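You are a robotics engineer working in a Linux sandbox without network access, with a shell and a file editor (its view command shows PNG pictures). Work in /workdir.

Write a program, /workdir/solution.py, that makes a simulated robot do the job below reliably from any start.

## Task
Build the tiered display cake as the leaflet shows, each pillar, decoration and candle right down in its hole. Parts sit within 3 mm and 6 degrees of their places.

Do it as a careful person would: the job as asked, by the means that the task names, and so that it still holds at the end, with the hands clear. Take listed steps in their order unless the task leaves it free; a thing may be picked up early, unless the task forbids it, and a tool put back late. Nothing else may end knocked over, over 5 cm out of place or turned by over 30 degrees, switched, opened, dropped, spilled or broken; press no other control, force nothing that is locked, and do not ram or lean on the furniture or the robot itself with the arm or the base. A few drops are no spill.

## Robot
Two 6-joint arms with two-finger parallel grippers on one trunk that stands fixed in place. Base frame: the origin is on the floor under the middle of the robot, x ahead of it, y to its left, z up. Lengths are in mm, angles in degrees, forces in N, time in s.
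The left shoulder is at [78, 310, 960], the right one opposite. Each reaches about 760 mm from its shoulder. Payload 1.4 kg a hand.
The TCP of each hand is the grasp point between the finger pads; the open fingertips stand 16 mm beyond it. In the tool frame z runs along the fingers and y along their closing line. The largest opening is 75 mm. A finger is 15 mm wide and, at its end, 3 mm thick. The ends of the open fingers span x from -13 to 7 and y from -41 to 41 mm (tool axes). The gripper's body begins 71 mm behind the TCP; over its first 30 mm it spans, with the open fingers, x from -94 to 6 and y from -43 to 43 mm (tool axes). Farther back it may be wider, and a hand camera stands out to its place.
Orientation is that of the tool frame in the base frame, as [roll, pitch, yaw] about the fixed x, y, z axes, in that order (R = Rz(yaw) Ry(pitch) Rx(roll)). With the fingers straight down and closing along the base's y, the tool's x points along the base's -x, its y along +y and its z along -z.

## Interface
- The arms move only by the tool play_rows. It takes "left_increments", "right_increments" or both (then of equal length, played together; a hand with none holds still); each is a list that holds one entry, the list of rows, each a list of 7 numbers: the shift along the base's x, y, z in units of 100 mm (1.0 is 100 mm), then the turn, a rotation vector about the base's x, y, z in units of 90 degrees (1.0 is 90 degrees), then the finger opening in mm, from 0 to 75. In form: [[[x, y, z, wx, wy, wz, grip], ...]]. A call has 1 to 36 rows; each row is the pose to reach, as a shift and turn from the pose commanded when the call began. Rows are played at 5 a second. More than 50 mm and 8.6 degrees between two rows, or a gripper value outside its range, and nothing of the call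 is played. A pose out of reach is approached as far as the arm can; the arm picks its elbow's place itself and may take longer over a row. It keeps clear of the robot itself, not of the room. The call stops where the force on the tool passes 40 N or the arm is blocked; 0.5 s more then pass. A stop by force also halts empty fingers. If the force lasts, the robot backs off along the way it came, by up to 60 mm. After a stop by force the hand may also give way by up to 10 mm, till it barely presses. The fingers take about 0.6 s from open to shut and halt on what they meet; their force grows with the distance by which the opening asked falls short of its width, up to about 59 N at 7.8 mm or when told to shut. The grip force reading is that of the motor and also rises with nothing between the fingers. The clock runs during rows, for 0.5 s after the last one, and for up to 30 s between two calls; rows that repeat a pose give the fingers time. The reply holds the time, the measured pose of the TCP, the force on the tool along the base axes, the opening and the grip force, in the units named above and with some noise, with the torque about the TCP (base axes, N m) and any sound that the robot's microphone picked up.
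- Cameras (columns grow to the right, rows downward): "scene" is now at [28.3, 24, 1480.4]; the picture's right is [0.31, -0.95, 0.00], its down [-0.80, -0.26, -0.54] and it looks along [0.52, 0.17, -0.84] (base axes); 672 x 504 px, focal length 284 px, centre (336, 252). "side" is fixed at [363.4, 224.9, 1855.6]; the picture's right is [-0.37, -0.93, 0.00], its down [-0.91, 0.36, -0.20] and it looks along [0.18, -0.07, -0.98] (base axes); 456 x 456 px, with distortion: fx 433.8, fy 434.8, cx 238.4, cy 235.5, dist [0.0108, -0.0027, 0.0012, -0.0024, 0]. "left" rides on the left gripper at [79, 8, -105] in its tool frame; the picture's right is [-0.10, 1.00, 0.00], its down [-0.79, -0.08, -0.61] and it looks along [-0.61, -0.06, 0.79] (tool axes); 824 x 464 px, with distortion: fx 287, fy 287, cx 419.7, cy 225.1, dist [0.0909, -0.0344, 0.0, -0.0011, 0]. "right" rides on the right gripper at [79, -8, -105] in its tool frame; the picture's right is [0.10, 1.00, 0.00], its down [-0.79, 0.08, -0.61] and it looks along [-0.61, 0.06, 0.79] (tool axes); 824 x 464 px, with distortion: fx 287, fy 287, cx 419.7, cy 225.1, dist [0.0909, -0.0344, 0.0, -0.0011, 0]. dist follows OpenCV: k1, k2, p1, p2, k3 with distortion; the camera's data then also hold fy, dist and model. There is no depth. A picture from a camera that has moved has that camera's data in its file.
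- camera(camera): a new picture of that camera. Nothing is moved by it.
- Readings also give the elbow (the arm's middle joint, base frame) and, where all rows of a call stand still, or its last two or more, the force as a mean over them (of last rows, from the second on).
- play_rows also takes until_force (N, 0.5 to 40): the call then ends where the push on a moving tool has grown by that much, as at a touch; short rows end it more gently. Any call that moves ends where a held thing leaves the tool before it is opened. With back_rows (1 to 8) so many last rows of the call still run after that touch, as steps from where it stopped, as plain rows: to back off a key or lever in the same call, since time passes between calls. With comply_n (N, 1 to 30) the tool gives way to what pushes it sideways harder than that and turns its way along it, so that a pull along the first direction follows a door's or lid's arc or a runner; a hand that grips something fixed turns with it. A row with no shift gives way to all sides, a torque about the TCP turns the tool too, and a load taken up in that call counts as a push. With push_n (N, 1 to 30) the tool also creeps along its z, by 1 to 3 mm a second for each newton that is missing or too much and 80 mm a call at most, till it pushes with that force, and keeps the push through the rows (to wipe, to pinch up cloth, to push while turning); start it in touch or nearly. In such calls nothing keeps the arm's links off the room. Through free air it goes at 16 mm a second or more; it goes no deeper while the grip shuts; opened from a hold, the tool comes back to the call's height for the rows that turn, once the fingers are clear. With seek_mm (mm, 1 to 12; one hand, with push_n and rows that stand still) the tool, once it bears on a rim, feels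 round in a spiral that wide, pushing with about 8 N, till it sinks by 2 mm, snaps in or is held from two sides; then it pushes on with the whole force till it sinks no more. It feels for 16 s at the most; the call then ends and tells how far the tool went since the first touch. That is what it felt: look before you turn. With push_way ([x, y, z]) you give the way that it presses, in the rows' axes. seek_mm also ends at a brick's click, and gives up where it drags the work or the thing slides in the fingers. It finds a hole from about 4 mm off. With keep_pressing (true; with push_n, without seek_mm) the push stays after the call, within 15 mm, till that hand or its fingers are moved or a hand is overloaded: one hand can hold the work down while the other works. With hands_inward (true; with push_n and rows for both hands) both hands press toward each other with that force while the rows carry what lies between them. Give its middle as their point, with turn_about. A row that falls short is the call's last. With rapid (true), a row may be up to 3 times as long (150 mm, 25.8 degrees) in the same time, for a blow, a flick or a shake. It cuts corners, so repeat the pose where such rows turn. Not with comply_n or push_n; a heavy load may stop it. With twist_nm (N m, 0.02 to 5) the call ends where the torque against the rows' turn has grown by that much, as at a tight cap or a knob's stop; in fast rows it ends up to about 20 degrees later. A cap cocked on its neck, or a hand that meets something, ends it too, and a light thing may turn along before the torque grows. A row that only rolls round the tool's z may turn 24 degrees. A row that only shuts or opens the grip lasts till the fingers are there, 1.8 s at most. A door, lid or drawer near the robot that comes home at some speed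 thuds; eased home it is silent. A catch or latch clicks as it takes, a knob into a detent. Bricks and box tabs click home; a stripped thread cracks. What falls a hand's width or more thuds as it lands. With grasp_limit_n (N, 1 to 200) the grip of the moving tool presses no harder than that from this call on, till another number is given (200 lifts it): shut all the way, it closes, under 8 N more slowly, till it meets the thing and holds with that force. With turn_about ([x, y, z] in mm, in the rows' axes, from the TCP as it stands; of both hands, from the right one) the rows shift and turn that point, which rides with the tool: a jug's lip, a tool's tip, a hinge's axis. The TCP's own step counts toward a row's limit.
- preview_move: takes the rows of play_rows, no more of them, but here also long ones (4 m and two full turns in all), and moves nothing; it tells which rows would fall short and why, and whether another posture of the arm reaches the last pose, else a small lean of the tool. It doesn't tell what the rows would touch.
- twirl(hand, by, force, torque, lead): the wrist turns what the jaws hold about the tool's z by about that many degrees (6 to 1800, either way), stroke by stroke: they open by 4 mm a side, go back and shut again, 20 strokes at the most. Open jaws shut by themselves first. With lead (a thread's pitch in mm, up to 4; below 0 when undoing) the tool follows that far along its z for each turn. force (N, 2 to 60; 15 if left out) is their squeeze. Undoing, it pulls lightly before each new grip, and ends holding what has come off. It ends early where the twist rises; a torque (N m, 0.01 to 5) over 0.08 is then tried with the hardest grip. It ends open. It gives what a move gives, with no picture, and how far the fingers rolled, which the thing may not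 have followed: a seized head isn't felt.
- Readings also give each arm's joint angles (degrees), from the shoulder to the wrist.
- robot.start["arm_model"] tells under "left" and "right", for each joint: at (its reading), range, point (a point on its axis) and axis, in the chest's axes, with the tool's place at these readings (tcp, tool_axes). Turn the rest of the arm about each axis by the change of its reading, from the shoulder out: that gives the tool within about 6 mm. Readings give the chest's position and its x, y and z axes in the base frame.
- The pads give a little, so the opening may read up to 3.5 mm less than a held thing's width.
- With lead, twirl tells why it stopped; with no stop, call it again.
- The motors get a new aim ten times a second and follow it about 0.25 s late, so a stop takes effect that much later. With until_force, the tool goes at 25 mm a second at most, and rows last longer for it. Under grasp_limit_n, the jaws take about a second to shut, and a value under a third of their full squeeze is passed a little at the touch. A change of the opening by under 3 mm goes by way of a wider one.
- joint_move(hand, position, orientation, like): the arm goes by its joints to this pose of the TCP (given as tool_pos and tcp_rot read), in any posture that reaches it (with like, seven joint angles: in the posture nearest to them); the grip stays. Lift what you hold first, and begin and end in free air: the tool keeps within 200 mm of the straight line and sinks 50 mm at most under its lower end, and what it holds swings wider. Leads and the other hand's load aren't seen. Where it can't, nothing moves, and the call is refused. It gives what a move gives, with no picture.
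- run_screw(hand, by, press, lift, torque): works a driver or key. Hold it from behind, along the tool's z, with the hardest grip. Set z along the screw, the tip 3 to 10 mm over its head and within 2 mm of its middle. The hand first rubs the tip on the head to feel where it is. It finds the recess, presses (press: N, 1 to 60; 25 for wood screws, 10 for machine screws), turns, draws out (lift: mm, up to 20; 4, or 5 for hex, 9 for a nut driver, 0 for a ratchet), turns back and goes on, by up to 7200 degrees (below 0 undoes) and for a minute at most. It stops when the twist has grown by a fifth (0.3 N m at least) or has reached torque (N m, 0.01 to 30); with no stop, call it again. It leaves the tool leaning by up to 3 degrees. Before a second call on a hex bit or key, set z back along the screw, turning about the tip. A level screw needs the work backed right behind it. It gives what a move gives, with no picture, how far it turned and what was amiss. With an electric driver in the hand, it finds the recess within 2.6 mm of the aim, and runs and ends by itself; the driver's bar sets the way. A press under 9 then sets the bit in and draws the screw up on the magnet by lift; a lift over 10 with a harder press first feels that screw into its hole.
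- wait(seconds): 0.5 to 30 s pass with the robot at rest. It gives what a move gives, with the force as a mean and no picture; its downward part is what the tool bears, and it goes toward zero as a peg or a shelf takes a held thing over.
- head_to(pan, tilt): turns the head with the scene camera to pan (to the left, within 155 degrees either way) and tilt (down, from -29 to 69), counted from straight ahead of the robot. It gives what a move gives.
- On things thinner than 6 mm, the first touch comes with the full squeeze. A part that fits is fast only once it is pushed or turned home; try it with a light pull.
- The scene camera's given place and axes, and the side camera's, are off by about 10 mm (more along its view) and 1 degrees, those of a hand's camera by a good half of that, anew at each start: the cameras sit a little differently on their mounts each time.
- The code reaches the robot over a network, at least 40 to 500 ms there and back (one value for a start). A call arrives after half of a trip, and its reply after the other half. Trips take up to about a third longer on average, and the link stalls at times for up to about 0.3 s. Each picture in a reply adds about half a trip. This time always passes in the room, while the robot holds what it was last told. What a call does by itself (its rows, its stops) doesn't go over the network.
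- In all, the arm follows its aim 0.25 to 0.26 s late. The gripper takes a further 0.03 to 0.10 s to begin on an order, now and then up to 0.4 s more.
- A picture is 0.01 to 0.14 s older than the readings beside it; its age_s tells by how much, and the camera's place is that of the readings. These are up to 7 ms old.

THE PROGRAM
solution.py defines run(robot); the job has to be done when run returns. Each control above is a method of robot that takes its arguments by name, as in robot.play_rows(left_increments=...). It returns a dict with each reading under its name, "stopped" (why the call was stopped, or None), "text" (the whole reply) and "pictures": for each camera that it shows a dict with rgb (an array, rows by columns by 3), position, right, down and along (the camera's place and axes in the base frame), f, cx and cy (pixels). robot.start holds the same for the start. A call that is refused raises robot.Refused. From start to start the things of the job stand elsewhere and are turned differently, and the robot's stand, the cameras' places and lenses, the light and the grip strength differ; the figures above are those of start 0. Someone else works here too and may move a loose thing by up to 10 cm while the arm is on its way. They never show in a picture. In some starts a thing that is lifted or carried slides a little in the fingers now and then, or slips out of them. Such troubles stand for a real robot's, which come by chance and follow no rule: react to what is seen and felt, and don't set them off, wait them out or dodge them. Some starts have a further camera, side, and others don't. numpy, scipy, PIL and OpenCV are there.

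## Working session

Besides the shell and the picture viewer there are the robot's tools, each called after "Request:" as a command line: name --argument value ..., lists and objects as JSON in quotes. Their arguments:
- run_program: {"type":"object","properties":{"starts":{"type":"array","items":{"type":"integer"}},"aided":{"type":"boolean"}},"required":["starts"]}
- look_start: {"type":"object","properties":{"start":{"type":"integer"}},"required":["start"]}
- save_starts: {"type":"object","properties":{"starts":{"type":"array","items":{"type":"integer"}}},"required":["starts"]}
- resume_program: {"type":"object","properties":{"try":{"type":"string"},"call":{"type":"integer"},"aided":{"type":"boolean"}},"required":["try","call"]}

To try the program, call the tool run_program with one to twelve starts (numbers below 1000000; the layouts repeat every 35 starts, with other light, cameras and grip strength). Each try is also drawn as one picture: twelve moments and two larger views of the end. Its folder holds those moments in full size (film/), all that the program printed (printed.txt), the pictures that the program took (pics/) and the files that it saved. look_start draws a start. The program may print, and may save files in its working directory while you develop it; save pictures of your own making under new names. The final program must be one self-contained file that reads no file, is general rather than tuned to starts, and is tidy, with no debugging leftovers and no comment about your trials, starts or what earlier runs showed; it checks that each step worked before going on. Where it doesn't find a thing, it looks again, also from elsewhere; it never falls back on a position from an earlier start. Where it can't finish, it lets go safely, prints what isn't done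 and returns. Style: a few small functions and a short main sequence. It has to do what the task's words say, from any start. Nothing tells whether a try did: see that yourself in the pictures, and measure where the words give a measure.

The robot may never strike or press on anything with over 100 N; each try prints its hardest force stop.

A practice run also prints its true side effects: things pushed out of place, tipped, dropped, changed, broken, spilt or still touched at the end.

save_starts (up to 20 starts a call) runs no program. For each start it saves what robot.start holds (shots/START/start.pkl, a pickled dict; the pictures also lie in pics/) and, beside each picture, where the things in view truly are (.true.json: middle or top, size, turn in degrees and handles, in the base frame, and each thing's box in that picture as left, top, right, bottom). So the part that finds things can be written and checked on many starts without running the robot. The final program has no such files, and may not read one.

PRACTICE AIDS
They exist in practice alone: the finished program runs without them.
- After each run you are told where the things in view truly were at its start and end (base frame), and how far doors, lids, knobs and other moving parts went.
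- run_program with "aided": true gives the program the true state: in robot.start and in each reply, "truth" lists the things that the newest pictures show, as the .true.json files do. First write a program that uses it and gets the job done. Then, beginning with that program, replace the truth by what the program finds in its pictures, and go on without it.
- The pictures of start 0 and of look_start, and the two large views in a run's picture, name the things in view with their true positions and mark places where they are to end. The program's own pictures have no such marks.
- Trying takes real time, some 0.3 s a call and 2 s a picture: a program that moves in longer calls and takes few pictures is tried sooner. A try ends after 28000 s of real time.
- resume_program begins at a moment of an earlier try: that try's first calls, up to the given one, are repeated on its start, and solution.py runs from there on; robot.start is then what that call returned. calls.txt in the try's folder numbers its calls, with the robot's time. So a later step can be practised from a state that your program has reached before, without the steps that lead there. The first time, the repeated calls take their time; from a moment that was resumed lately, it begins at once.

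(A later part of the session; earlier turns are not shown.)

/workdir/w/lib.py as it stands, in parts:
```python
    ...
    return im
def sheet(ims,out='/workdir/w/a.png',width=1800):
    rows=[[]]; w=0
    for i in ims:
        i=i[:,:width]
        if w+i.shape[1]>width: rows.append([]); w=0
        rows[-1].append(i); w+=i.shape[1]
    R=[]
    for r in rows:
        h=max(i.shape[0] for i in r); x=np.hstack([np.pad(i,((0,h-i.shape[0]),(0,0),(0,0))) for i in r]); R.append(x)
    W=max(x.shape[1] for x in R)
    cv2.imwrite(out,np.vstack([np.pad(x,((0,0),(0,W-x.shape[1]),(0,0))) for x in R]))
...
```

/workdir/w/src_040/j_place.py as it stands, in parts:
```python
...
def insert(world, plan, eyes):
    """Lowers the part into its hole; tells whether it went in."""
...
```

Request:
run_program --starts '[91,92,93,94,95,96,97,98,99,100,101,102]'

```text
start 91: the program ran to its end; ended at 2214 s after 837 calls; force stops 0; side effects: none; picture: runs/040_start91/film.png
truly, at the start (base frame, mm): large cake tier middle [546.0, 129.0, 781.0], turned -86.0 degrees; cake pillar middle [435.0, 537.0, 796.0], turned -75.0 degrees; sugar rose middle [381.0, 523.0, 781.0], turned -75.0 degrees; candle holder middle [404.0, -307.0, 765.0], turned -95.0 degrees; cake candle middle [459.0, -312.0, 780.0], turned -95.0 degrees; cake pillar middle [448.0, 488.0, 796.0], turned -75.0 degrees; sugar rose middle [394.0, 474.0, 781.0], turned -75.0 degrees; candle holder middle [408.0, -257.0, 765.0], turned -95.0 degrees; cake candle middle [464.0, -262.0, 780.0], turned -95.0 degrees; cake pillar middle [460.0, 440.0, 796.0], turned -75.0 degrees; sugar rose middle [406.0, 426.0, 781.0], turned -75.0 degrees; candle holder middle [413.0, -207.0, 765.0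], turned -95.0 degrees; cake candle middle [468.0, -212.0, 780.0], turned -95.0 degrees; cake pillar middle [473.0, 391.0, 796.0], turned -75.0 degrees; sugar rose middle [419.0, 377.0, 781.0], turned -75.0 degrees; candle holder middle [417.0, -157.0, 765.0], turned -95.0 degrees
truly, at the end (base frame, mm): large cake tier middle [563.0, 140.0, 781.0], turned -79.0 degrees; cake pillar middle [524.0, 165.0, 836.0], turned -115.0 degrees; sugar rose middle [637.0, 154.0, 821.0], turned -117.0 degrees; candle holder middle [521.0, 132.0, 940.0], turned -100.0 degrees; cake candle middle [522.0, 133.0, 977.0], turned -79.0 degrees; cake pillar middle [537.0, 101.0, 836.0], turned -165.0 degrees; sugar rose middle [577.0, 65.0, 821.0], turned 152.0 degrees; candle holder middle [555.0, 182.0, 940.0], turned -119.0 degrees; cake candle middle [571.0, 98.0, 977.0], turned -14.0 degrees; cake pillar middle [589.0, 178.0, 836.0], turned -150.0 degrees; sugar rose middle [548.0, 214.0, 821.0], turned -35.0 degrees; candle holder middle [571.0, 98.0, 940.0], turned -9.0 degrees; cake candle middle [605.0, 148.0, 977.0], turned -55.0 degrees; cake pillar middle [601.0, 113.0, 836.0], turned -156.0 degrees; sugar rose middle [488.0, 124.0, 821.0], turned -109.0 degrees; candle holder middle [605.0, 148.0, 940.0], turned -34.0 degrees
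Mishap: the small tier is not where it was

start 92: the program ran to its end; ended at 1837 s after 795 calls; force stops 0; side effects: none; picture: runs/040_start92/film.png
truly, at the start (base frame, mm): large cake tier middle [576.0, 179.0, 781.0], turned -77.0 degrees; cake pillar middle [480.0, 569.0, 796.0], turned -101.0 degrees; sugar rose middle [425.0, 580.0, 781.0], turned -101.0 degrees; candle holder middle [433.0, -238.0, 765.0], turned -95.0 degrees; cake candle middle [489.0, -243.0, 780.0], turned -95.0 degrees; cake pillar middle [471.0, 520.0, 796.0], turned -101.0 degrees; sugar rose middle [416.0, 531.0, 781.0], turned -101.0 degrees; candle holder middle [437.0, -188.0, 765.0], turned -95.0 degrees; cake candle middle [493.0, -193.0, 780.0], turned -95.0 degrees; cake pillar middle [461.0, 471.0, 796.0], turned -101.0 degrees; sugar rose middle [406.0, 482.0, 781.0], turned -101.0 degrees; candle holder middle [441.0, -138.0, 765.0], turned -95.0 degrees; cake candle middle [497.0, -143.0, 780.0], turned -95.0 degrees; cake pillar middle [452.0, 422.0, 796.0], turned -101.0 degrees; sugar rose middle [397.0, 433.0, 781.0], turned -101.0 degrees; candle holder middle [445.0, -89.0, 765.0], turned -95.0 degrees
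truly, at the end (base frame, mm): large cake tier middle [575.0, 184.0, 781.0], turned -78.0 degrees; cake pillar middle [535.0, 209.0, 836.0], turned -146.0 degrees; sugar rose middle [648.0, 200.0, 821.0], turned -137.0 degrees; candle holder middle [533.0, 174.0, 940.0], turned -84.0 degrees; cake candle middle [533.0, 175.0, 977.0], turned -85.0 degrees; cake pillar middle [549.0, 144.0, 836.0], turned -163.0 degrees; sugar rose middle [500.0, 168.0, 821.0], turned -153.0 degrees; candle holder middle [565.0, 226.0, 940.0], turned -122.0 degrees; cake candle middle [565.0, 225.0, 977.0], turned -123.0 degrees; cake pillar middle [600.0, 223.0, 836.0], turned -145.0 degrees; sugar rose middle [590.0, 110.0, 821.0], turned 139.0 degrees; candle holder middle [584.0, 142.0, 940.0], turned -25.0 degrees; cake candle middle [617.0, 193.0, 977.0], turned -63.0 degrees; cake pillar middle [614.0, 159.0, 836.0], turned -158.0 degrees; sugar rose middle [558.0, 258.0, 821.0], turned -161.0 degrees; candle holder middle [617.0, 193.0, 940.0], turned -37.0 degrees

start 93: the program ran to its end; ended at 1713 s after 760 calls; force stops 0; side effects: none; picture: runs/040_start93/film.png
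truly, at the start (base frame, mm): large cake tier middle [612.0, 191.0, 781.0], turned -89.0 degrees; cake pillar middle [537.0, 578.0, 796.0], turned -100.0 degrees; sugar rose middle [482.0, 588.0, 781.0], turned -100.0 degrees; candle holder middle [426.0, -235.0, 765.0], turned -95.0 degrees; cake candle middle [482.0, -239.0, 780.0], turned -95.0 degrees; cake pillar middle [528.0, 529.0, 796.0], turned -100.0 degrees; sugar rose middle [473.0, 539.0, 781.0], turned -100.0 degrees; candle holder middle [430.0, -185.0, 765.0], turned -95.0 degrees; cake candle middle [486.0, -189.0, 780.0], turned -95.0 degrees; cake pillar middle [519.0, 480.0, 796.0], turned -100.0 degrees; sugar rose middle [464.0, 490.0, 781.0], turned -100.0 degrees; candle holder middle [434.0, -135.0, 765.0], turned -95.0 degrees; cake candle middle [490.0, -140.0, 780.0], turned -95.0 degrees; cake pillar middle [510.0, 431.0, 796.0], turned -100.0 degrees; sugar rose middle [455.0, 441.0, 781.0], turned -100.0 degrees; candle holder middle [438.0, -85.0, 765.0], turned -95.0 degrees
truly, at the end (base frame, mm): large cake tier middle [612.0, 182.0, 781.0], turned -86.0 degrees; cake pillar middle [576.0, 214.0, 836.0], turned -143.0 degrees; sugar rose middle [687.0, 187.0, 821.0], turned -132.0 degrees; candle holder middle [610.0, 226.0, 940.0], turned -119.0 degrees; cake candle middle [569.0, 181.0, 977.0], turned -43.0 degrees; cake pillar middle [580.0, 148.0, 836.0], turned -157.0 degrees; sugar rose middle [616.0, 107.0, 821.0], turned 145.0 degrees; candle holder middle [569.0, 181.0, 940.0], turned -39.0 degrees; cake candle middle [614.0, 141.0, 977.0], turned -124.0 degrees; cake pillar middle [642.0, 217.0, 836.0], turned -148.0 degrees; sugar rose middle [606.0, 258.0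, 821.0], turned -169.0 degrees; candle holder middle [614.0, 140.0, 940.0], turned -34.0 degrees; cake candle middle [654.0, 185.0, 977.0], turned -72.0 degrees; cake pillar middle [647.0, 151.0, 836.0], turned -158.0 degrees; sugar rose middle [536.0, 178.0, 821.0], turned -139.0 degrees; candle holder middle [655.0, 185.0, 940.0], turned -42.0 degrees

start 94: the program ran to its end; ended at 1920 s after 779 calls; force stops 0; side effects: none; picture: runs/040_start94/film.png
truly, at the start (base frame, mm): large cake tier middle [602.0, 188.0, 781.0], turned -91.0 degrees; cake pillar middle [479.0, 575.0, 796.0], turned -91.0 degrees; sugar rose middle [423.0, 576.0, 781.0], turned -91.0 degrees; candle holder middle [443.0, -251.0, 765.0], turned -94.0 degrees; cake candle middle [499.0, -254.0, 780.0], turned -94.0 degrees; cake pillar middle [478.0, 526.0, 796.0], turned -91.0 degrees; sugar rose middle [422.0, 526.0, 781.0], turned -91.0 degrees; candle holder middle [447.0, -201.0, 765.0], turned -94.0 degrees; cake candle middle [502.0, -204.0, 780.0], turned -94.0 degrees; cake pillar middle [477.0, 476.0, 796.0], turned -91.0 degrees; sugar rose middle [421.0, 476.0, 781.0], turned -91.0 degrees; candle holder middle [450.0, -151.0, 765.0], turned -94.0 degrees; cake candle middle [506.0, -154.0, 780.0], turned -94.0 degrees; cake pillar middle [476.0, 426.0, 796.0], turned -91.0 degrees; sugar rose middle [420.0, 426.0, 781.0], turned -91.0 degrees; candle holder middle [453.0, -101.0, 765.0], turned -94.0 degrees
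truly, at the end (base frame, mm): large cake tier middle [594.0, 185.0, 781.0], turned -97.0 degrees; cake pillar middle [566.0, 222.0, 836.0], turned -145.0 degrees; sugar rose middle [668.0, 175.0, 821.0], turned -136.0 degrees; candle holder middle [552.0, 191.0, 940.0], turned -52.0 degrees; cake candle middle [553.0, 192.0, 977.0], turned -66.0 degrees; cake pillar middle [557.0, 157.0, 836.0], turned -169.0 degrees; sugar rose middle [583.0, 110.0, 821.0], turned 133.0 degrees; candle holder middle [601.0, 228.0, 940.0], turned -132.0 degrees; cake candle middle [589.0, 143.0, 977.0], turned -22.0 degrees; cake pillar middle [631.0, 213.0, 836.0], turned -161.0 degrees; sugar rose middle [603.0, 260.0, 821.0], turned -46.0 degrees; candle holder middle [589.0, 142.0, 940.0], turned -30.0 degrees; cake candle middle [601.0, 227.0, 977.0], turned -133.0 degrees; cake pillar middle [622.0, 148.0, 836.0], turned -169.0 degrees; sugar rose middle [518.0, 195.0, 821.0], turned -134.0 degrees; cake candle middle [636.0, 179.0, 977.0], turned -53.0 degrees

start 95: the program ran to its end; ended at 2096 s after 825 calls; force stops 0; side effects: none; picture: runs/040_start95/film.png
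truly, at the start (base frame, mm): large cake tier middle [564.0, 171.0, 781.0], turned -97.0 degrees; cake pillar middle [485.0, 603.0, 796.0], turned -93.0 degrees; sugar rose middle [429.0, 606.0, 781.0], turned -93.0 degrees; candle holder middle [472.0, -214.0, 765.0], turned -90.0 degrees; cake candle middle [528.0, -214.0, 780.0], turned -90.0 degrees; cake pillar middle [483.0, 553.0, 796.0], turned -93.0 degrees; sugar rose middle [427.0, 556.0, 781.0], turned -93.0 degrees; candle holder middle [472.0, -164.0, 765.0], turned -90.0 degrees; cake candle middle [528.0, -164.0, 780.0], turned -90.0 degrees; cake pillar middle [481.0, 503.0, 796.0], turned -93.0 degrees; sugar rose middle [425.0, 506.0, 781.0], turned -93.0 degrees; candle holder middle [472.0, -114.0, 765.0], turned -90.0 degrees; cake candle middle [528.0, -114.0, 780.0], turned -90.0 degrees; cake pillar middle [479.0, 453.0, 796.0], turned -93.0 degrees; sugar rose middle [423.0, 456.0, 781.0], turned -93.0 degrees; candle holder middle [472.0, -64.0, 765.0], turned -90.0 degrees
truly, at the end (base frame, mm): large cake tier middle [562.0, 164.0, 781.0], turned -101.0 degrees; cake pillar middle [536.0, 203.0, 836.0], turned -147.0 degrees; sugar rose middle [636.0, 150.0, 821.0], turned -147.0 degrees; candle holder middle [553.0, 122.0, 940.0], turned -26.0 degrees; cake candle middle [520.0, 173.0, 977.0], turned -78.0 degrees; cake pillar middle [523.0, 138.0, 836.0], turned -161.0 degrees; sugar rose middle [547.0, 89.0, 821.0], turned 131.0 degrees; candle holder middle [520.0, 172.0, 940.0], turned -57.0 degrees; cake candle middle [553.0, 121.0, 977.0], turned -28.0 degrees; cake pillar middle [600.0, 190.0, 836.0], turned -147.0 degrees; sugar rose middle [575.0, 238.0, 821.0],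 turned -50.0 degrees; candle holder middle [571.0, 205.0, 940.0], turned -124.0 degrees; cake candle middle [604.0, 155.0, 977.0], turned -124.0 degrees; cake pillar middle [587.0, 125.0, 836.0], turned -162.0 degrees; sugar rose middle [487.0, 178.0, 821.0], turned -129.0 degrees; candle holder middle [604.0, 155.0, 940.0], turned -57.0 degrees

start 96: the program ran to its end; ended at 1891 s after 802 calls; force stops 0; side effects: none; picture: runs/040_start96/film.png
truly, at the start (base frame, mm): large cake tier middle [613.0, 175.0, 781.0], turned -89.0 degrees; cake pillar middle [455.0, 608.0, 796.0], turned -79.0 degrees; sugar rose middle [401.0, 597.0, 781.0], turned -79.0 degrees; candle holder middle [415.0, -204.0, 765.0], turned -103.0 degrees; cake candle middle [470.0, -217.0, 780.0], turned -103.0 degrees; cake pillar middle [465.0, 559.0, 796.0], turned -79.0 degrees; sugar rose middle [410.0, 548.0, 781.0], turned -79.0 degrees; candle holder middle [426.0, -155.0, 765.0], turned -103.0 degrees; cake candle middle [481.0, -168.0, 780.0], turned -103.0 degrees; cake pillar middle [475.0, 510.0, 796.0], turned -79.0 degrees; sugar rose middle [420.0, 499.0, 781.0], turned -79.0 degrees; candle holder middle [437.0, -107.0, 765.0], turned -103.0 degrees; cake candle middle [492.0, -119.0, 780.0], turned -103.0 degrees; cake pillar middle [485.0, 461.0, 796.0], turned -79.0 degrees; sugar rose middle [430.0, 450.0, 781.0], turned -79.0 degrees; candle holder middle [448.0, -58.0, 765.0], turned -103.0 degrees
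truly, at the end (base frame, mm): large cake tier middle [618.0, 177.0, 781.0], turned -86.0 degrees; cake pillar middle [583.0, 208.0, 836.0], turned -124.0 degrees; sugar rose middle [693.0, 183.0, 821.0], turned -124.0 degrees; candle holder middle [575.0, 174.0, 940.0], turned -41.0 degrees; cake candle middle [621.0, 135.0, 977.0], turned -25.0 degrees; cake pillar middle [587.0, 142.0, 836.0], turned -153.0 degrees; sugar rose middle [623.0, 102.0, 821.0], turned 145.0 degrees; candle holder middle [615.0, 220.0, 940.0], turned -119.0 degrees; cake candle middle [614.0, 219.0, 977.0], turned -120.0 degrees; cake pillar middle [648.0, 213.0, 836.0], turned -139.0 degrees; sugar rose middle [612.0, 253.0, 821.0], turned -34.0 degrees; candle holder middle [621.0, 134.0, 940.0], turned -40.0 degrees; cake candle middle [661.0, 180.0, 977.0], turned -70.0 degrees; cake pillar middle [653.0, 147.0, 836.0], turned -147.0 degrees; sugar rose middle [542.0, 172.0, 821.0], turned -116.0 degrees; candle holder middle [660.0, 180.0, 940.0], turned -44.0 degrees

start 97: the program ran to its end; ended at 2076 s after 828 calls; force stops 0; side effects: none; picture: runs/040_start97/film.png
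truly, at the start (base frame, mm): large cake tier middle [592.0, 186.0, 781.0], turned -88.0 degrees; cake pillar middle [458.0, 562.0, 796.0], turned -76.0 degrees; sugar rose middle [404.0, 548.0, 781.0], turned -76.0 degrees; candle holder middle [436.0, -250.0, 765.0], turned -96.0 degrees; cake candle middle [492.0, -256.0, 780.0], turned -96.0 degrees; cake pillar middle [470.0, 513.0, 796.0], turned -76.0 degrees; sugar rose middle [416.0, 499.0, 781.0], turned -76.0 degrees; candle holder middle [442.0, -201.0, 765.0], turned -96.0 degrees; cake candle middle [497.0, -206.0, 780.0], turned -96.0 degrees; cake pillar middle [483.0, 465.0, 796.0], turned -76.0 degrees; sugar rose middle [429.0, 451.0, 781.0], turned -76.0 degrees; candle holder middle [447.0, -151.0, 765.0], turned -96.0 degrees; cake candle middle [503.0, -157.0, 780.0], turned -96.0 degrees; cake pillar middle [495.0, 417.0, 796.0], turned -76.0 degrees; sugar rose middle [441.0, 403.0, 781.0], turned -76.0 degrees; candle holder middle [452.0, -101.0, 765.0], turned -96.0 degrees
truly, at the end (base frame, mm): large cake tier middle [595.0, 174.0, 781.0], turned -84.0 degrees; cake pillar middle [559.0, 203.0, 836.0], turned -119.0 degrees; candle holder middle [553.0, 170.0, 940.0], turned -39.0 degrees; cake candle middle [601.0, 132.0, 977.0], turned -8.0 degrees; cake pillar middle [566.0, 138.0, 836.0], turned -158.0 degrees; sugar rose middle [603.0, 99.0, 821.0], turned 148.0 degrees; candle holder middle [601.0, 131.0, 940.0], turned -10.0 degrees; cake candle middle [554.0, 170.0, 977.0], turned -51.0 degrees; cake pillar middle [624.0, 210.0, 836.0], turned -144.0 degrees; sugar rose middle [520.0, 165.0, 821.0], turned -115.0 degrees; candle holder middle [591.0, 217.0, 940.0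], turned -129.0 degrees; cake candle middle [590.0, 217.0, 977.0], turned 1.0 degrees; cake pillar middle [631.0, 145.0, 836.0], turned -153.0 degrees; sugar rose middle [586.0, 249.0, 821.0], turned 45.0 degrees; candle holder middle [639.0, 179.0, 940.0], turned -39.0 degrees; cake candle middle [638.0, 179.0, 977.0], turned -38.0 degrees

start 98: the program ran to its end; ended at 2019 s after 780 calls; force stops 0; side effects: none; picture: runs/040_start98/film.png
truly, at the start (base frame, mm): large cake tier middle [562.0, 153.0, 781.0], turned -94.0 degrees; cake pillar middle [508.0, 577.0, 796.0], turned -90.0 degrees; sugar rose middle [452.0, 577.0, 781.0], turned -90.0 degrees; candle holder middle [408.0, -246.0, 765.0], turned -95.0 degrees; cake candle middle [464.0, -250.0, 780.0], turned -95.0 degrees; cake pillar middle [508.0, 527.0, 796.0], turned -90.0 degrees; sugar rose middle [452.0, 527.0, 781.0], turned -90.0 degrees; candle holder middle [413.0, -196.0, 765.0], turned -95.0 degrees; cake candle middle [468.0, -200.0, 780.0], turned -95.0 degrees; cake pillar middle [508.0, 477.0, 796.0], turned -90.0 degrees; sugar rose middle [452.0, 477.0, 781.0], turned -90.0 degrees; candle holder middle [417.0, -146.0, 765.0], turned -95.0 degrees; cake candle middle [473.0, -151.0, 780.0], turned -95.0 degrees; cake pillar middle [508.0, 427.0, 796.0], turned -90.0 degrees; sugar rose middle [452.0, 427.0, 781.0], turned -90.0 degrees; candle holder middle [421.0, -96.0, 765.0], turned -95.0 degrees
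truly, at the end (base frame, mm): large cake tier middle [564.0, 153.0, 781.0], turned -98.0 degrees; cake pillar middle [536.0, 190.0, 836.0], turned -138.0 degrees; sugar rose middle [639.0, 142.0, 821.0], turned -136.0 degrees; candle holder middle [522.0, 159.0, 940.0], turned -48.0 degrees; cake candle middle [523.0, 159.0, 977.0], turned -49.0 degrees; cake pillar middle [526.0, 125.0, 836.0], turned -167.0 degrees; sugar rose middle [553.0, 78.0, 821.0], turned 133.0 degrees; candle holder middle [559.0, 111.0, 940.0], turned -29.0 degrees; cake candle middle [559.0, 111.0, 977.0], turned -25.0 degrees; cake pillar middle [601.0, 181.0, 836.0], turned -153.0 degrees; sugar rose middle [574.0, 228.0, 821.0], turned -47.0 degrees; candle holder middle [571.0, 195.0, 940.0], turned -137.0 degrees; cake candle middle [571.0, 195.0, 977.0], turned -129.0 degrees; cake pillar middle [591.0, 115.0, 836.0], turned -159.0 degrees; sugar rose middle [488.0, 164.0, 821.0], turned -129.0 degrees; candle holder middle [607.0, 147.0, 940.0], turned -51.0 degrees

start 99: the program ran to its end; ended at 1921 s after 791 calls; force stops 0; side effects: none; picture: runs/040_start99/film.png
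truly, at the start (base frame, mm): large cake tier middle [571.0, 169.0, 781.0], turned -88.0 degrees; cake pillar middle [467.0, 549.0, 796.0], turned -93.0 degrees; sugar rose middle [411.0, 552.0, 781.0], turned -93.0 degrees; candle holder middle [392.0, -221.0, 765.0], turned -111.0 degrees; cake candle middle [444.0, -240.0, 780.0], turned -111.0 degrees; cake pillar middle [465.0, 499.0, 796.0], turned -93.0 degrees; sugar rose middle [409.0, 502.0, 781.0], turned -93.0 degrees; candle holder middle [409.0, -174.0, 765.0], turned -111.0 degrees; cake candle middle [462.0, -193.0, 780.0], turned -111.0 degrees; cake pillar middle [462.0, 449.0, 796.0], turned -93.0 degrees; sugar rose middle [406.0, 452.0, 781.0], turned -93.0 degrees; candle holder middle [427.0, -127.0, 765.0], turned -111.0 degrees; cake candle middle [479.0, -147.0, 780.0], turned -111.0 degrees; cake pillar middle [460.0, 400.0, 796.0], turned -93.0 degrees; sugar rose middle [404.0, 402.0, 781.0], turned -93.0 degrees; candle holder middle [444.0, -80.0, 765.0], turned -111.0 degrees
truly, at the end (base frame, mm): large cake tier middle [576.0, 158.0, 781.0], turned -94.0 degrees; cake pillar middle [545.0, 193.0, 836.0], turned -154.0 degrees; sugar rose middle [651.0, 154.0, 821.0], turned -154.0 degrees; candle holder middle [533.0, 161.0, 940.0], turned -54.0 degrees; cake candle middle [573.0, 116.0, 977.0], turned -41.0 degrees; cake pillar middle [541.0, 127.0, 836.0], turned -165.0 degrees; sugar rose middle [570.0, 83.0, 821.0], turned 139.0 degrees; candle holder middle [578.0, 201.0, 940.0], turned -153.0 degrees; cake candle middle [579.0, 201.0, 977.0], turned -147.0 degrees; cake pillar middle [611.0, 189.0, 836.0], turned -155.0 degrees; sugar rose middle [580.0, 234.0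, 821.0], turned -42.0 degrees; candle holder middle [573.0, 116.0, 940.0], turned -48.0 degrees; cake candle middle [618.0, 155.0, 977.0], turned -79.0 degrees; cake pillar middle [606.0, 123.0, 836.0], turned -164.0 degrees; sugar rose middle [500.0, 164.0, 821.0], turned -138.0 degrees; candle holder middle [618.0, 156.0, 940.0], turned -62.0 degrees

start 100: the program ran to its end; ended at 1830 s after 771 calls; force stops 0; side effects: none; picture: runs/040_start100/film.png
truly, at the start (base frame, mm): large cake tier middle [603.0, 160.0, 781.0], turned -94.0 degrees; cake pillar middle [480.0, 582.0, 796.0], turned -83.0 degrees; sugar rose middle [424.0, 575.0, 781.0], turned -83.0 degrees; candle holder middle [456.0, -216.0, 765.0], turned -87.0 degrees; cake candle middle [512.0, -213.0, 780.0], turned -87.0 degrees; cake pillar middle [486.0, 532.0, 796.0], turned -83.0 degrees; sugar rose middle [430.0, 526.0, 781.0], turned -83.0 degrees; candle holder middle [453.0, -166.0, 765.0], turned -87.0 degrees; cake candle middle [509.0, -163.0, 780.0], turned -87.0 degrees; cake pillar middle [492.0, 483.0, 796.0], turned -83.0 degrees; sugar rose middle [436.0, 476.0, 781.0], turned -83.0 degrees; candle holder middle [451.0, -116.0, 765.0], turned -87.0 degrees; cake candle middle [507.0, -113.0, 780.0], turned -87.0 degrees; cake pillar middle [498.0, 433.0, 796.0], turned -83.0 degrees; sugar rose middle [442.0, 426.0, 781.0], turned -83.0 degrees; candle holder middle [448.0, -66.0, 765.0], turned -87.0 degrees
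truly, at the end (base frame, mm): large cake tier middle [605.0, 156.0, 781.0], turned -90.0 degrees; cake pillar middle [571.0, 189.0, 836.0], turned -120.0 degrees; sugar rose middle [680.0, 156.0, 821.0], turned -128.0 degrees; candle holder middle [605.0, 114.0, 940.0], turned 1.0 degrees; cake candle middle [563.0, 157.0, 977.0], turned -39.0 degrees; cake pillar middle [571.0, 123.0, 836.0], turned -159.0 degrees; sugar rose middle [604.0, 80.0, 821.0], turned 141.0 degrees; candle holder middle [604.0, 200.0, 940.0], turned -121.0 degrees; cake candle middle [604.0, 199.0, 977.0], turned -113.0 degrees; cake pillar middle [637.0, 189.0, 836.0], turned -151.0 degrees; sugar rose middle [528.0, 156.0, 821.0], turned -127.0 degrees; candle holder middle [562.0, 157.0, 940.0], turned -41.0 degrees; cake candle middle [605.0, 114.0, 977.0], turned -14.0 degrees; cake pillar middle [637.0, 123.0, 836.0], turned -158.0 degrees; sugar rose middle [604.0, 232.0, 821.0], turned 38.0 degrees; candle holder middle [648.0, 157.0, 940.0], turned -47.0 degrees

start 101: the program ran to its end; ended at 2200 s after 838 calls; force stops 0; side effects: dc holder0 on the floor; dc middle on the floor; picture: runs/040_start101/film.png
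truly, at the start (base frame, mm): large cake tier middle [593.0, 166.0, 781.0], turned -93.0 degrees; cake pillar middle [480.0, 552.0, 796.0], turned -88.0 degrees; sugar rose middle [424.0, 550.0, 781.0], turned -88.0 degrees; candle holder middle [467.0, -274.0, 765.0], turned -89.0 degrees; cake candle middle [523.0, -273.0, 780.0], turned -89.0 degrees; cake pillar middle [482.0, 502.0, 796.0], turned -88.0 degrees; sugar rose middle [426.0, 500.0, 781.0], turned -88.0 degrees; candle holder middle [466.0, -224.0, 765.0], turned -89.0 degrees; cake candle middle [522.0, -223.0, 780.0], turned -89.0 degrees; cake pillar middle [484.0, 452.0, 796.0], turned -88.0 degrees; sugar rose middle [428.0, 450.0, 781.0], turned -88.0 degrees; candle holder middle [466.0, -174.0, 765.0], turned -89.0 degrees; cake candle middle [522.0, -173.0, 780.0], turned -89.0 degrees; cake pillar middle [485.0, 402.0, 796.0], turned -88.0 degrees; sugar rose middle [429.0, 400.0, 781.0], turned -88.0 degrees; candle holder middle [465.0, -124.0, 765.0], turned -89.0 degrees
truly, at the end (base frame, mm): large cake tier middle [451.0, 159.0, 781.0], turned -93.0 degrees; cake pillar middle [421.0, 194.0, 836.0], turned -139.0 degrees; sugar rose middle [527.0, 155.0, 821.0], turned -131.0 degrees; candle holder middle [330.0, 42.0, 8.0], turned 74.0 degrees; cake candle middle [520.0, -273.0, 780.0], turned -116.0 degrees; cake pillar middle [417.0, 128.0, 836.0], turned -162.0 degrees; sugar rose middle [448.0, 84.0, 821.0], turned 147.0 degrees; candle holder middle [406.0, -191.0, 748.0], turned -161.0 degrees; cake candle middle [521.0, -224.0, 780.0], turned -47.0 degrees; cake pillar middle [486.0, 191.0, 836.0], turned -151.0 degrees; sugar rose middle [455.0, 235.0, 821.0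], turned -41.0 degrees; candle holder middle [439.0, 53.0, 767.0], turned 0.0 degrees; cake candle middle [564.0, 57.0, 744.0], turned 64.0 degrees; cake pillar middle [482.0, 125.0, 836.0], turned -165.0 degrees; sugar rose middle [376.0, 164.0, 821.0], turned -123.0 degrees; candle holder middle [483.0, -27.0, 755.0], turned 29.0 degrees
Mishap: the large tier is not where it was
Mishap: the large tier is not where it was
Mishap: the large tier is not where it was
Mishap: the large tier is not where it was
Mishap: the large tier is not where it was
Mishap: the large tier is not where it was
Mishap: the large tier is not where it was
Not done: the large tier is not where it was
Not on the cake: 3 x candle
Not on the cake: 1 x heart

start 102: the program ran to its end; ended at 1973 s after 833 calls; force stops 0; side effects: none; picture: runs/040_start102/film.png
truly, at the start (base frame, mm): large cake tier middle [607.0, 170.0, 781.0], turned -83.0 degrees; cake pillar middle [554.0, 600.0, 796.0], turned -92.0 degrees; sugar rose middle [498.0, 602.0, 781.0], turned -92.0 degrees; candle holder middle [476.0, -238.0, 765.0], turned -77.0 degrees; cake candle middle [531.0, -225.0, 780.0], turned -77.0 degrees; cake pillar middle [552.0, 550.0, 796.0], turned -92.0 degrees; sugar rose middle [496.0, 552.0, 781.0], turned -92.0 degrees; candle holder middle [465.0, -189.0, 765.0], turned -77.0 degrees; cake candle middle [520.0, -176.0, 780.0], turned -77.0 degrees; cake pillar middle [550.0, 500.0, 796.0], turned -92.0 degrees; sugar rose middle [494.0, 502.0, 781.0], turned -92.0 degrees; candle holder middle [454.0, -140.0, 765.0], turned -77.0 degrees; cake candle middle [509.0, -128.0, 780.0], turned -77.0 degrees; cake pillar middle [548.0, 450.0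, 796.0], turned -92.0 degrees; sugar rose middle [492.0, 452.0, 781.0], turned -92.0 degrees; candle holder middle [443.0, -91.0, 765.0], turned -77.0 degrees
truly, at the end (base frame, mm): large cake tier middle [616.0, 159.0, 781.0], turned -79.0 degrees; cake pillar middle [577.0, 185.0, 836.0], turned -137.0 degrees; sugar rose middle [541.0, 144.0, 821.0], turned -139.0 degrees; candle holder middle [575.0, 151.0, 940.0], turned -23.0 degrees; cake candle middle [576.0, 151.0, 977.0], turned -53.0 degrees; cake pillar middle [590.0, 121.0, 836.0], turned -157.0 degrees; sugar rose middle [690.0, 174.0, 821.0], turned -130.0 degrees; candle holder middle [609.0, 202.0, 940.0], turned -112.0 degrees; cake candle middle [609.0, 201.0, 977.0], turned -112.0 degrees; cake pillar middle [642.0, 198.0, 836.0], turned -146.0 degrees; sugar rose middle [630.0, 85.0, 821.0], turned 152.0 degrees; candle holder middle [625.0, 117.0, 940.0], turned -2.0 degrees; cake candle middle [625.0, 118.0, 977.0], turned -119.0 degrees; cake pillar middle [655.0, 133.0, 836.0], turned -150.0 degrees; sugar rose middle [601.0, 233.0, 821.0], turned -144.0 degrees; candle holder middle [659.0, 168.0, 940.0], turned -40.0 degrees
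Mishap: the large tier is not where it was
Mishap: the large tier is not where it was
```

View /workdir/runs/040_start101/film.png

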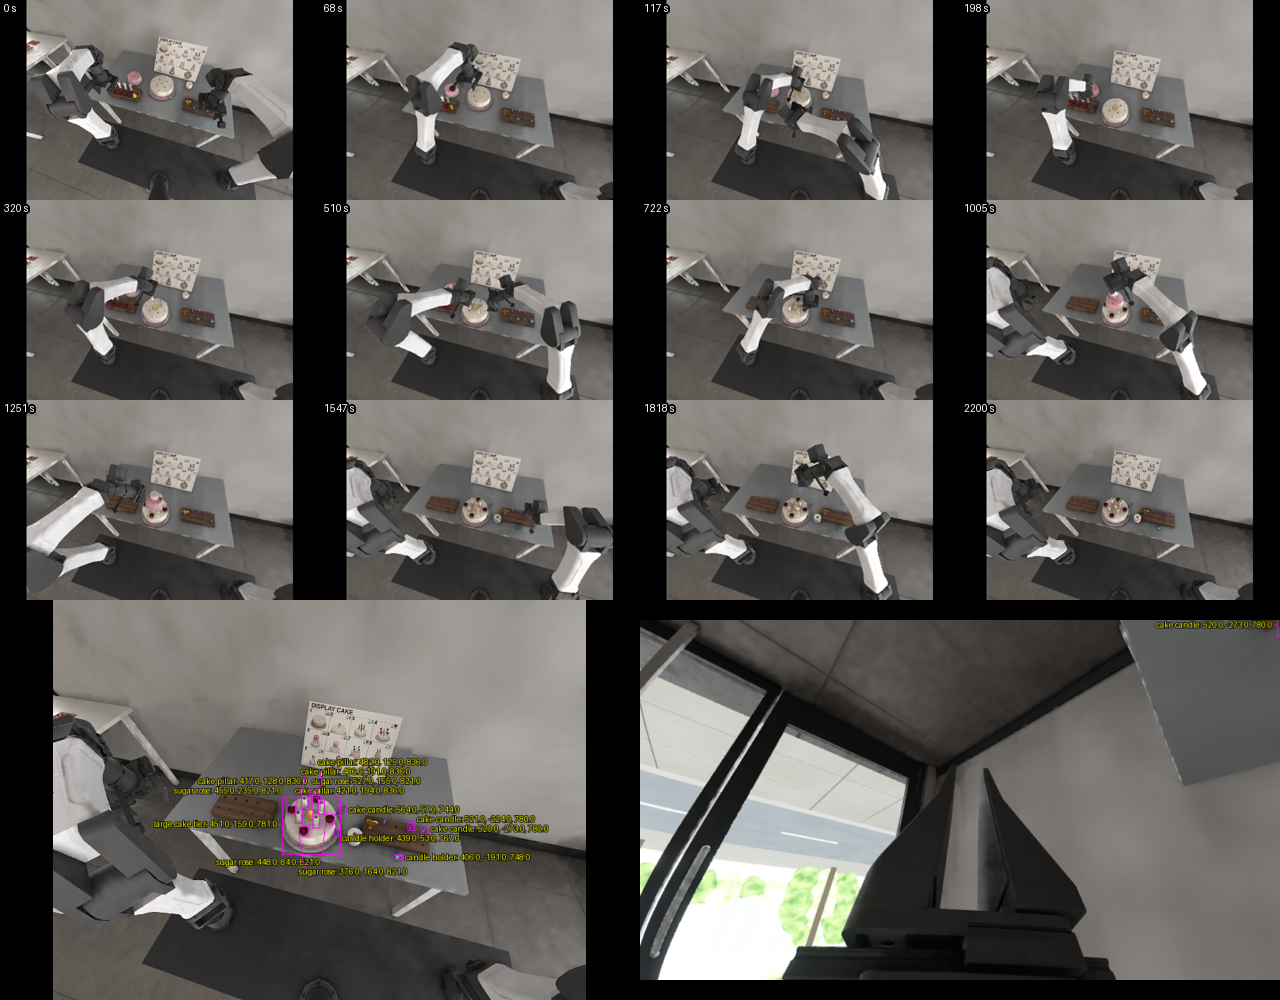

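```bash
cd /workdir/runs/040_start101; ls; ls film; ls pics | wc -l; ls pics | tail -130 | grep png | tr '\n' ' '; wc calls.txt; tail -5 calls.txt; cat printed.txt
```

```text
calls.txt
film
film.png
pics
printed.txt
solution.py
00_0s.png
01_68s.png
02_117s.png
03_198s.png
04_320s.png
05_510s.png
06_722s.png
07_1005s.png
08_1251s.png
09_1547s.png
10_1818s.png
11_2200s.png
694
728_right.png 729_left.png 731_left.png 737_right.png 740_right.png 742_right.png 746_right.png 749_right.png 750_left.png 755_left.png 759_right.png 760_left.png 766_left.png 771_right.png 772_left.png 775_right.png 776_left.png 778_right.png 779_left.png 783_right.png 784_left.png 786_left.png 788_right.png 789_left.png 792_right.png 793_left.png 796_right.png 797_left.png 803_right.png 806_right.png 808_right.png 814_right.png 817_right.png 818_left.png 823_left.png 827_right.png 828_left.png 834_left.png 839_right.png 840_left.png 843_right.png 844_left.png 846_right.png 847_left.png 850_right.png 851_left.png 854_right.png 855_left.png 860_right.png 863_right.png 865_right.png 869_right.png 873_right.png 874_left.png 877_right.png 878_left.png 883_right.png 884_left.png 886_right.png 887_left.png 890_right.png 891_left.png 894_right.png 895_left.png 897_left.png   838  3352 17662 calls.txt
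834 2182.0 s camera
835 2184.6 s play_rows
836 2193.0 s play_rows
837 2194.1 s play_rows
838 2199.9 s play_rows
Mishap: the large tier is not where it was
Mishap: the large tier is not where it was
Mishap: the large tier is not where it was
Mishap: the large tier is not where it was
Mishap: the large tier is not where it was
Mishap: the large tier is not where it was
Mishap: the large tier is not where it was
Not done: the large tier is not where it was
Not on the cake: 3 x candle
Not on the cake: 1 x heart
```

```bash
cd /workdir/runs/040_start101; cat pics/728_right.json; echo; cat > /workdir/w/strip.py <<'EOF'
"""strip.py RUN T0 T1 [cols] : montage of the program's pictures between two sim times"""
import sys,glob,cv2,numpy as np,os
d='/workdir/runs/'+sys.argv[1]; t0,t1=map(float,sys.argv[2:4]); cols=int(sys.argv[4]) if len(sys.argv)>4 else 4
calls=[l.split() for l in open(d+'/calls.txt')]; cams=[c for c in calls if c[3]=='camera']
pics=sorted([p for p in glob.glob(d+'/pics/*.png') if not os.path.basename(p).startswith('000')],key=lambda p:int(os.path.basename(p).split('_')[0]))
print(len(cams),len(pics))
out=[]; w=1680//cols; h=w*464//824
for c,p in zip(cams[::-1],pics[::-1]):
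    if t0<=float(c[1])<=t1:
        im=cv2.resize(cv2.imread(p),(w,h),interpolation=cv2.INTER_AREA); cv2.putText(im,'call %s %ss %s'%(c[0],c[1],os.path.basename(p)[:-4]),(4,14),0,.45,(0,255,255),1); out.insert(0,im)
while len(out)%cols: out.append(out[0]*0)
cv2.imwrite('/workdir/w/a.png',np.vstack([np.hstack(out[i:i+cols]) for i in range(0,len(out),cols)]))
EOF
python3 /workdir/w/strip.py 040_start101 1370 1530 4
```

```text
{"position": [441.5, -334.8, 858.0], "right": [-0.8075, 0.5888, -0.0345], "down": [0.0054, 0.0658, 0.9978], "along": [0.5898, 0.8056, -0.0562], "f": 287.0, "cx": 419.7, "cy": 225.1, "fy": 287.0, "dist": [0.0909, -0.0344, 0.0, -0.0011, 0], "model": "radial", "age_s": 0.031}
343 343
```

View /workdir/w/a.png

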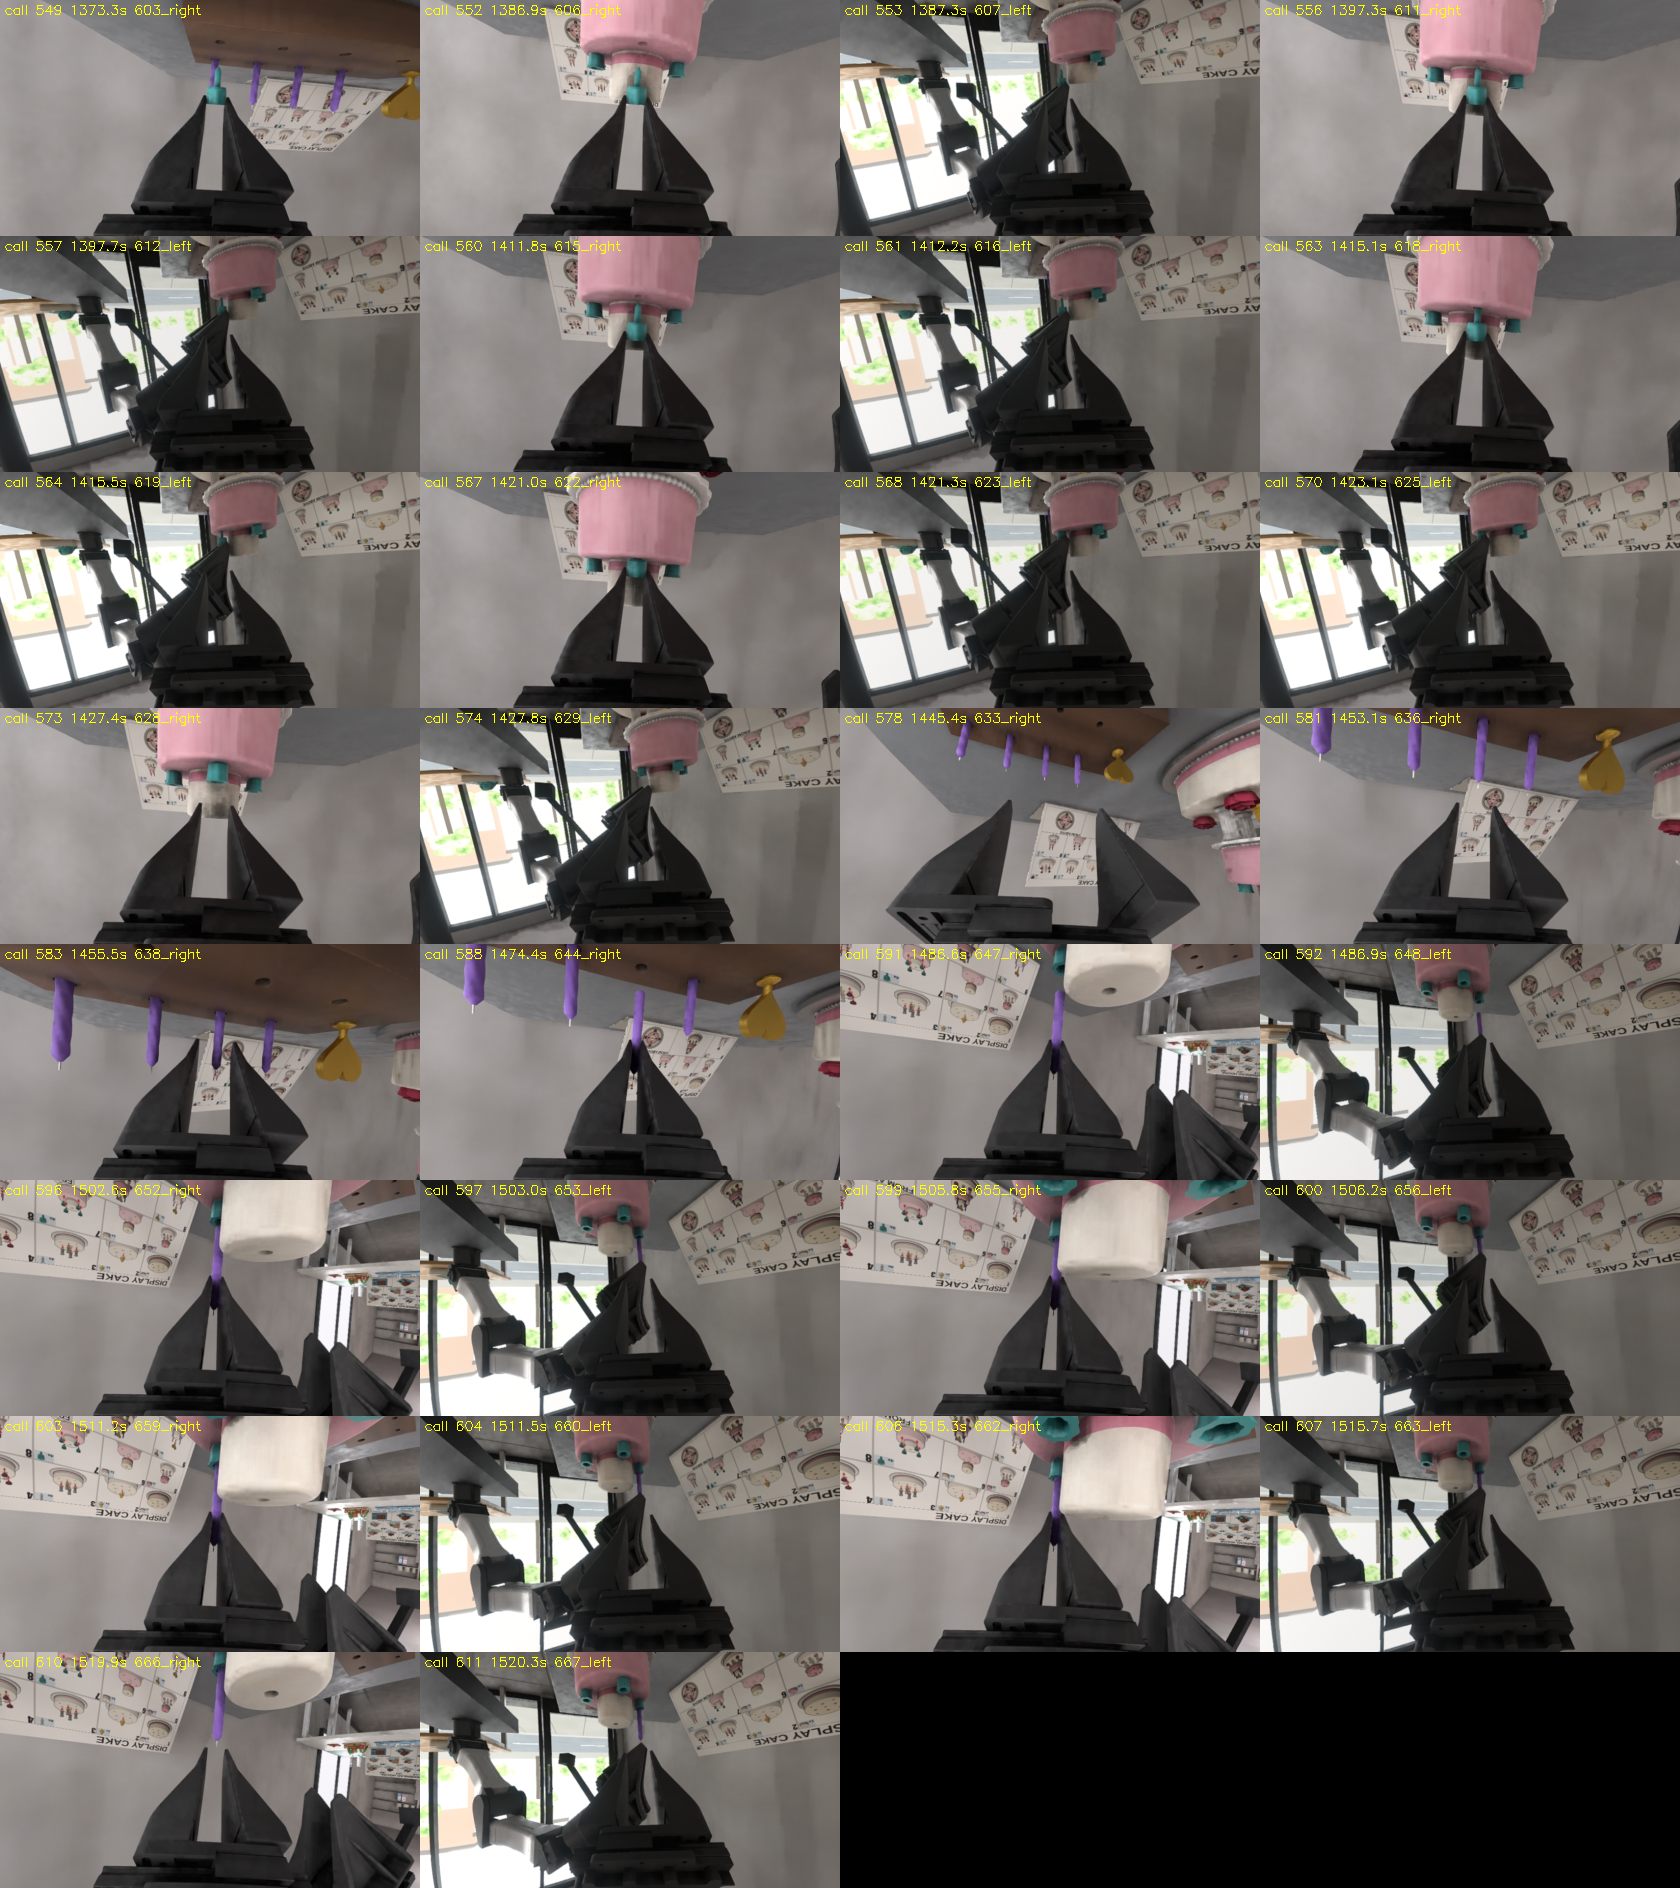

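```bash
cd /workdir/runs/040_start101; sed -n 605,640p calls.txt; for n in 666_right 667_left; do cat pics/$n.json; echo; done; ls pics | grep -E "^6[67]"; python3 /workdir/w/strip.py 040_start101 1519 1600 3
```

```text
605 1515.1 s play_rows
606 1515.3 s camera
607 1515.7 s camera
608 1517.7 s play_rows
609 1519.7 s play_rows
610 1519.9 s camera
611 1520.3 s camera
612 1529.9 s play_rows
613 1534.8 s play_rows
614 1536.6 s play_rows
615 1536.8 s camera
616 1541.7 s play_rows
617 1544.1 s play_rows
618 1544.3 s camera
619 1546.8 s play_rows
620 1547.0 s camera
621 1554.2 s play_rows
622 1560.9 s play_rows
623 1567.7 s play_rows
624 1570.4 s play_rows
625 1572.6 s play_rows
626 1572.8 s camera
627 1578.4 s play_rows
628 1583.4 s play_rows
629 1583.6 s camera
630 1584.0 s camera
631 1589.1 s play_rows
632 1594.0 s play_rows
633 1601.8 s play_rows
634 1606.6 s play_rows
635 1608.3 s play_rows
636 1608.6 s camera
637 1615.7 s play_rows
638 1623.3 s play_rows
639 1628.3 s play_rows
640 1628.5 s camera
{"position": [380.6, 81.9, 1034.0], "right": [-0.5865, 0.8099, -0.0114], "down": [-0.0543, -0.0254, 0.9982], "along": [0.8082, 0.586, 0.0588], "f": 287.0, "cx": 419.7, "cy": 225.1, "fy": 287.0, "dist": [0.0909, -0.0344, 0.0, -0.0011, 0], "model": "radial", "age_s": 0.049}
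{"position": [394.4, 385.1, 1067.1], "right": [0.929, 0.3697, 0.0195], "down": [-0.0051, -0.04, 0.9992], "along": [0.3702, -0.9283, -0.0353], "f": 287.0, "cx": 419.7, "cy": 225.1, "fy": 287.0, "dist": [0.0909, -0.0344, 0.0, -0.0011, 0], "model": "radial", "age_s": 0.022}
660_left.json
660_left.png
662_right.json
662_right.png
663_left.json
663_left.png
666_right.json
666_right.png
667_left.json
667_left.png
671_right.json
671_right.png
674_right.json
674_right.png
677_right.json
677_right.png
343 343
```

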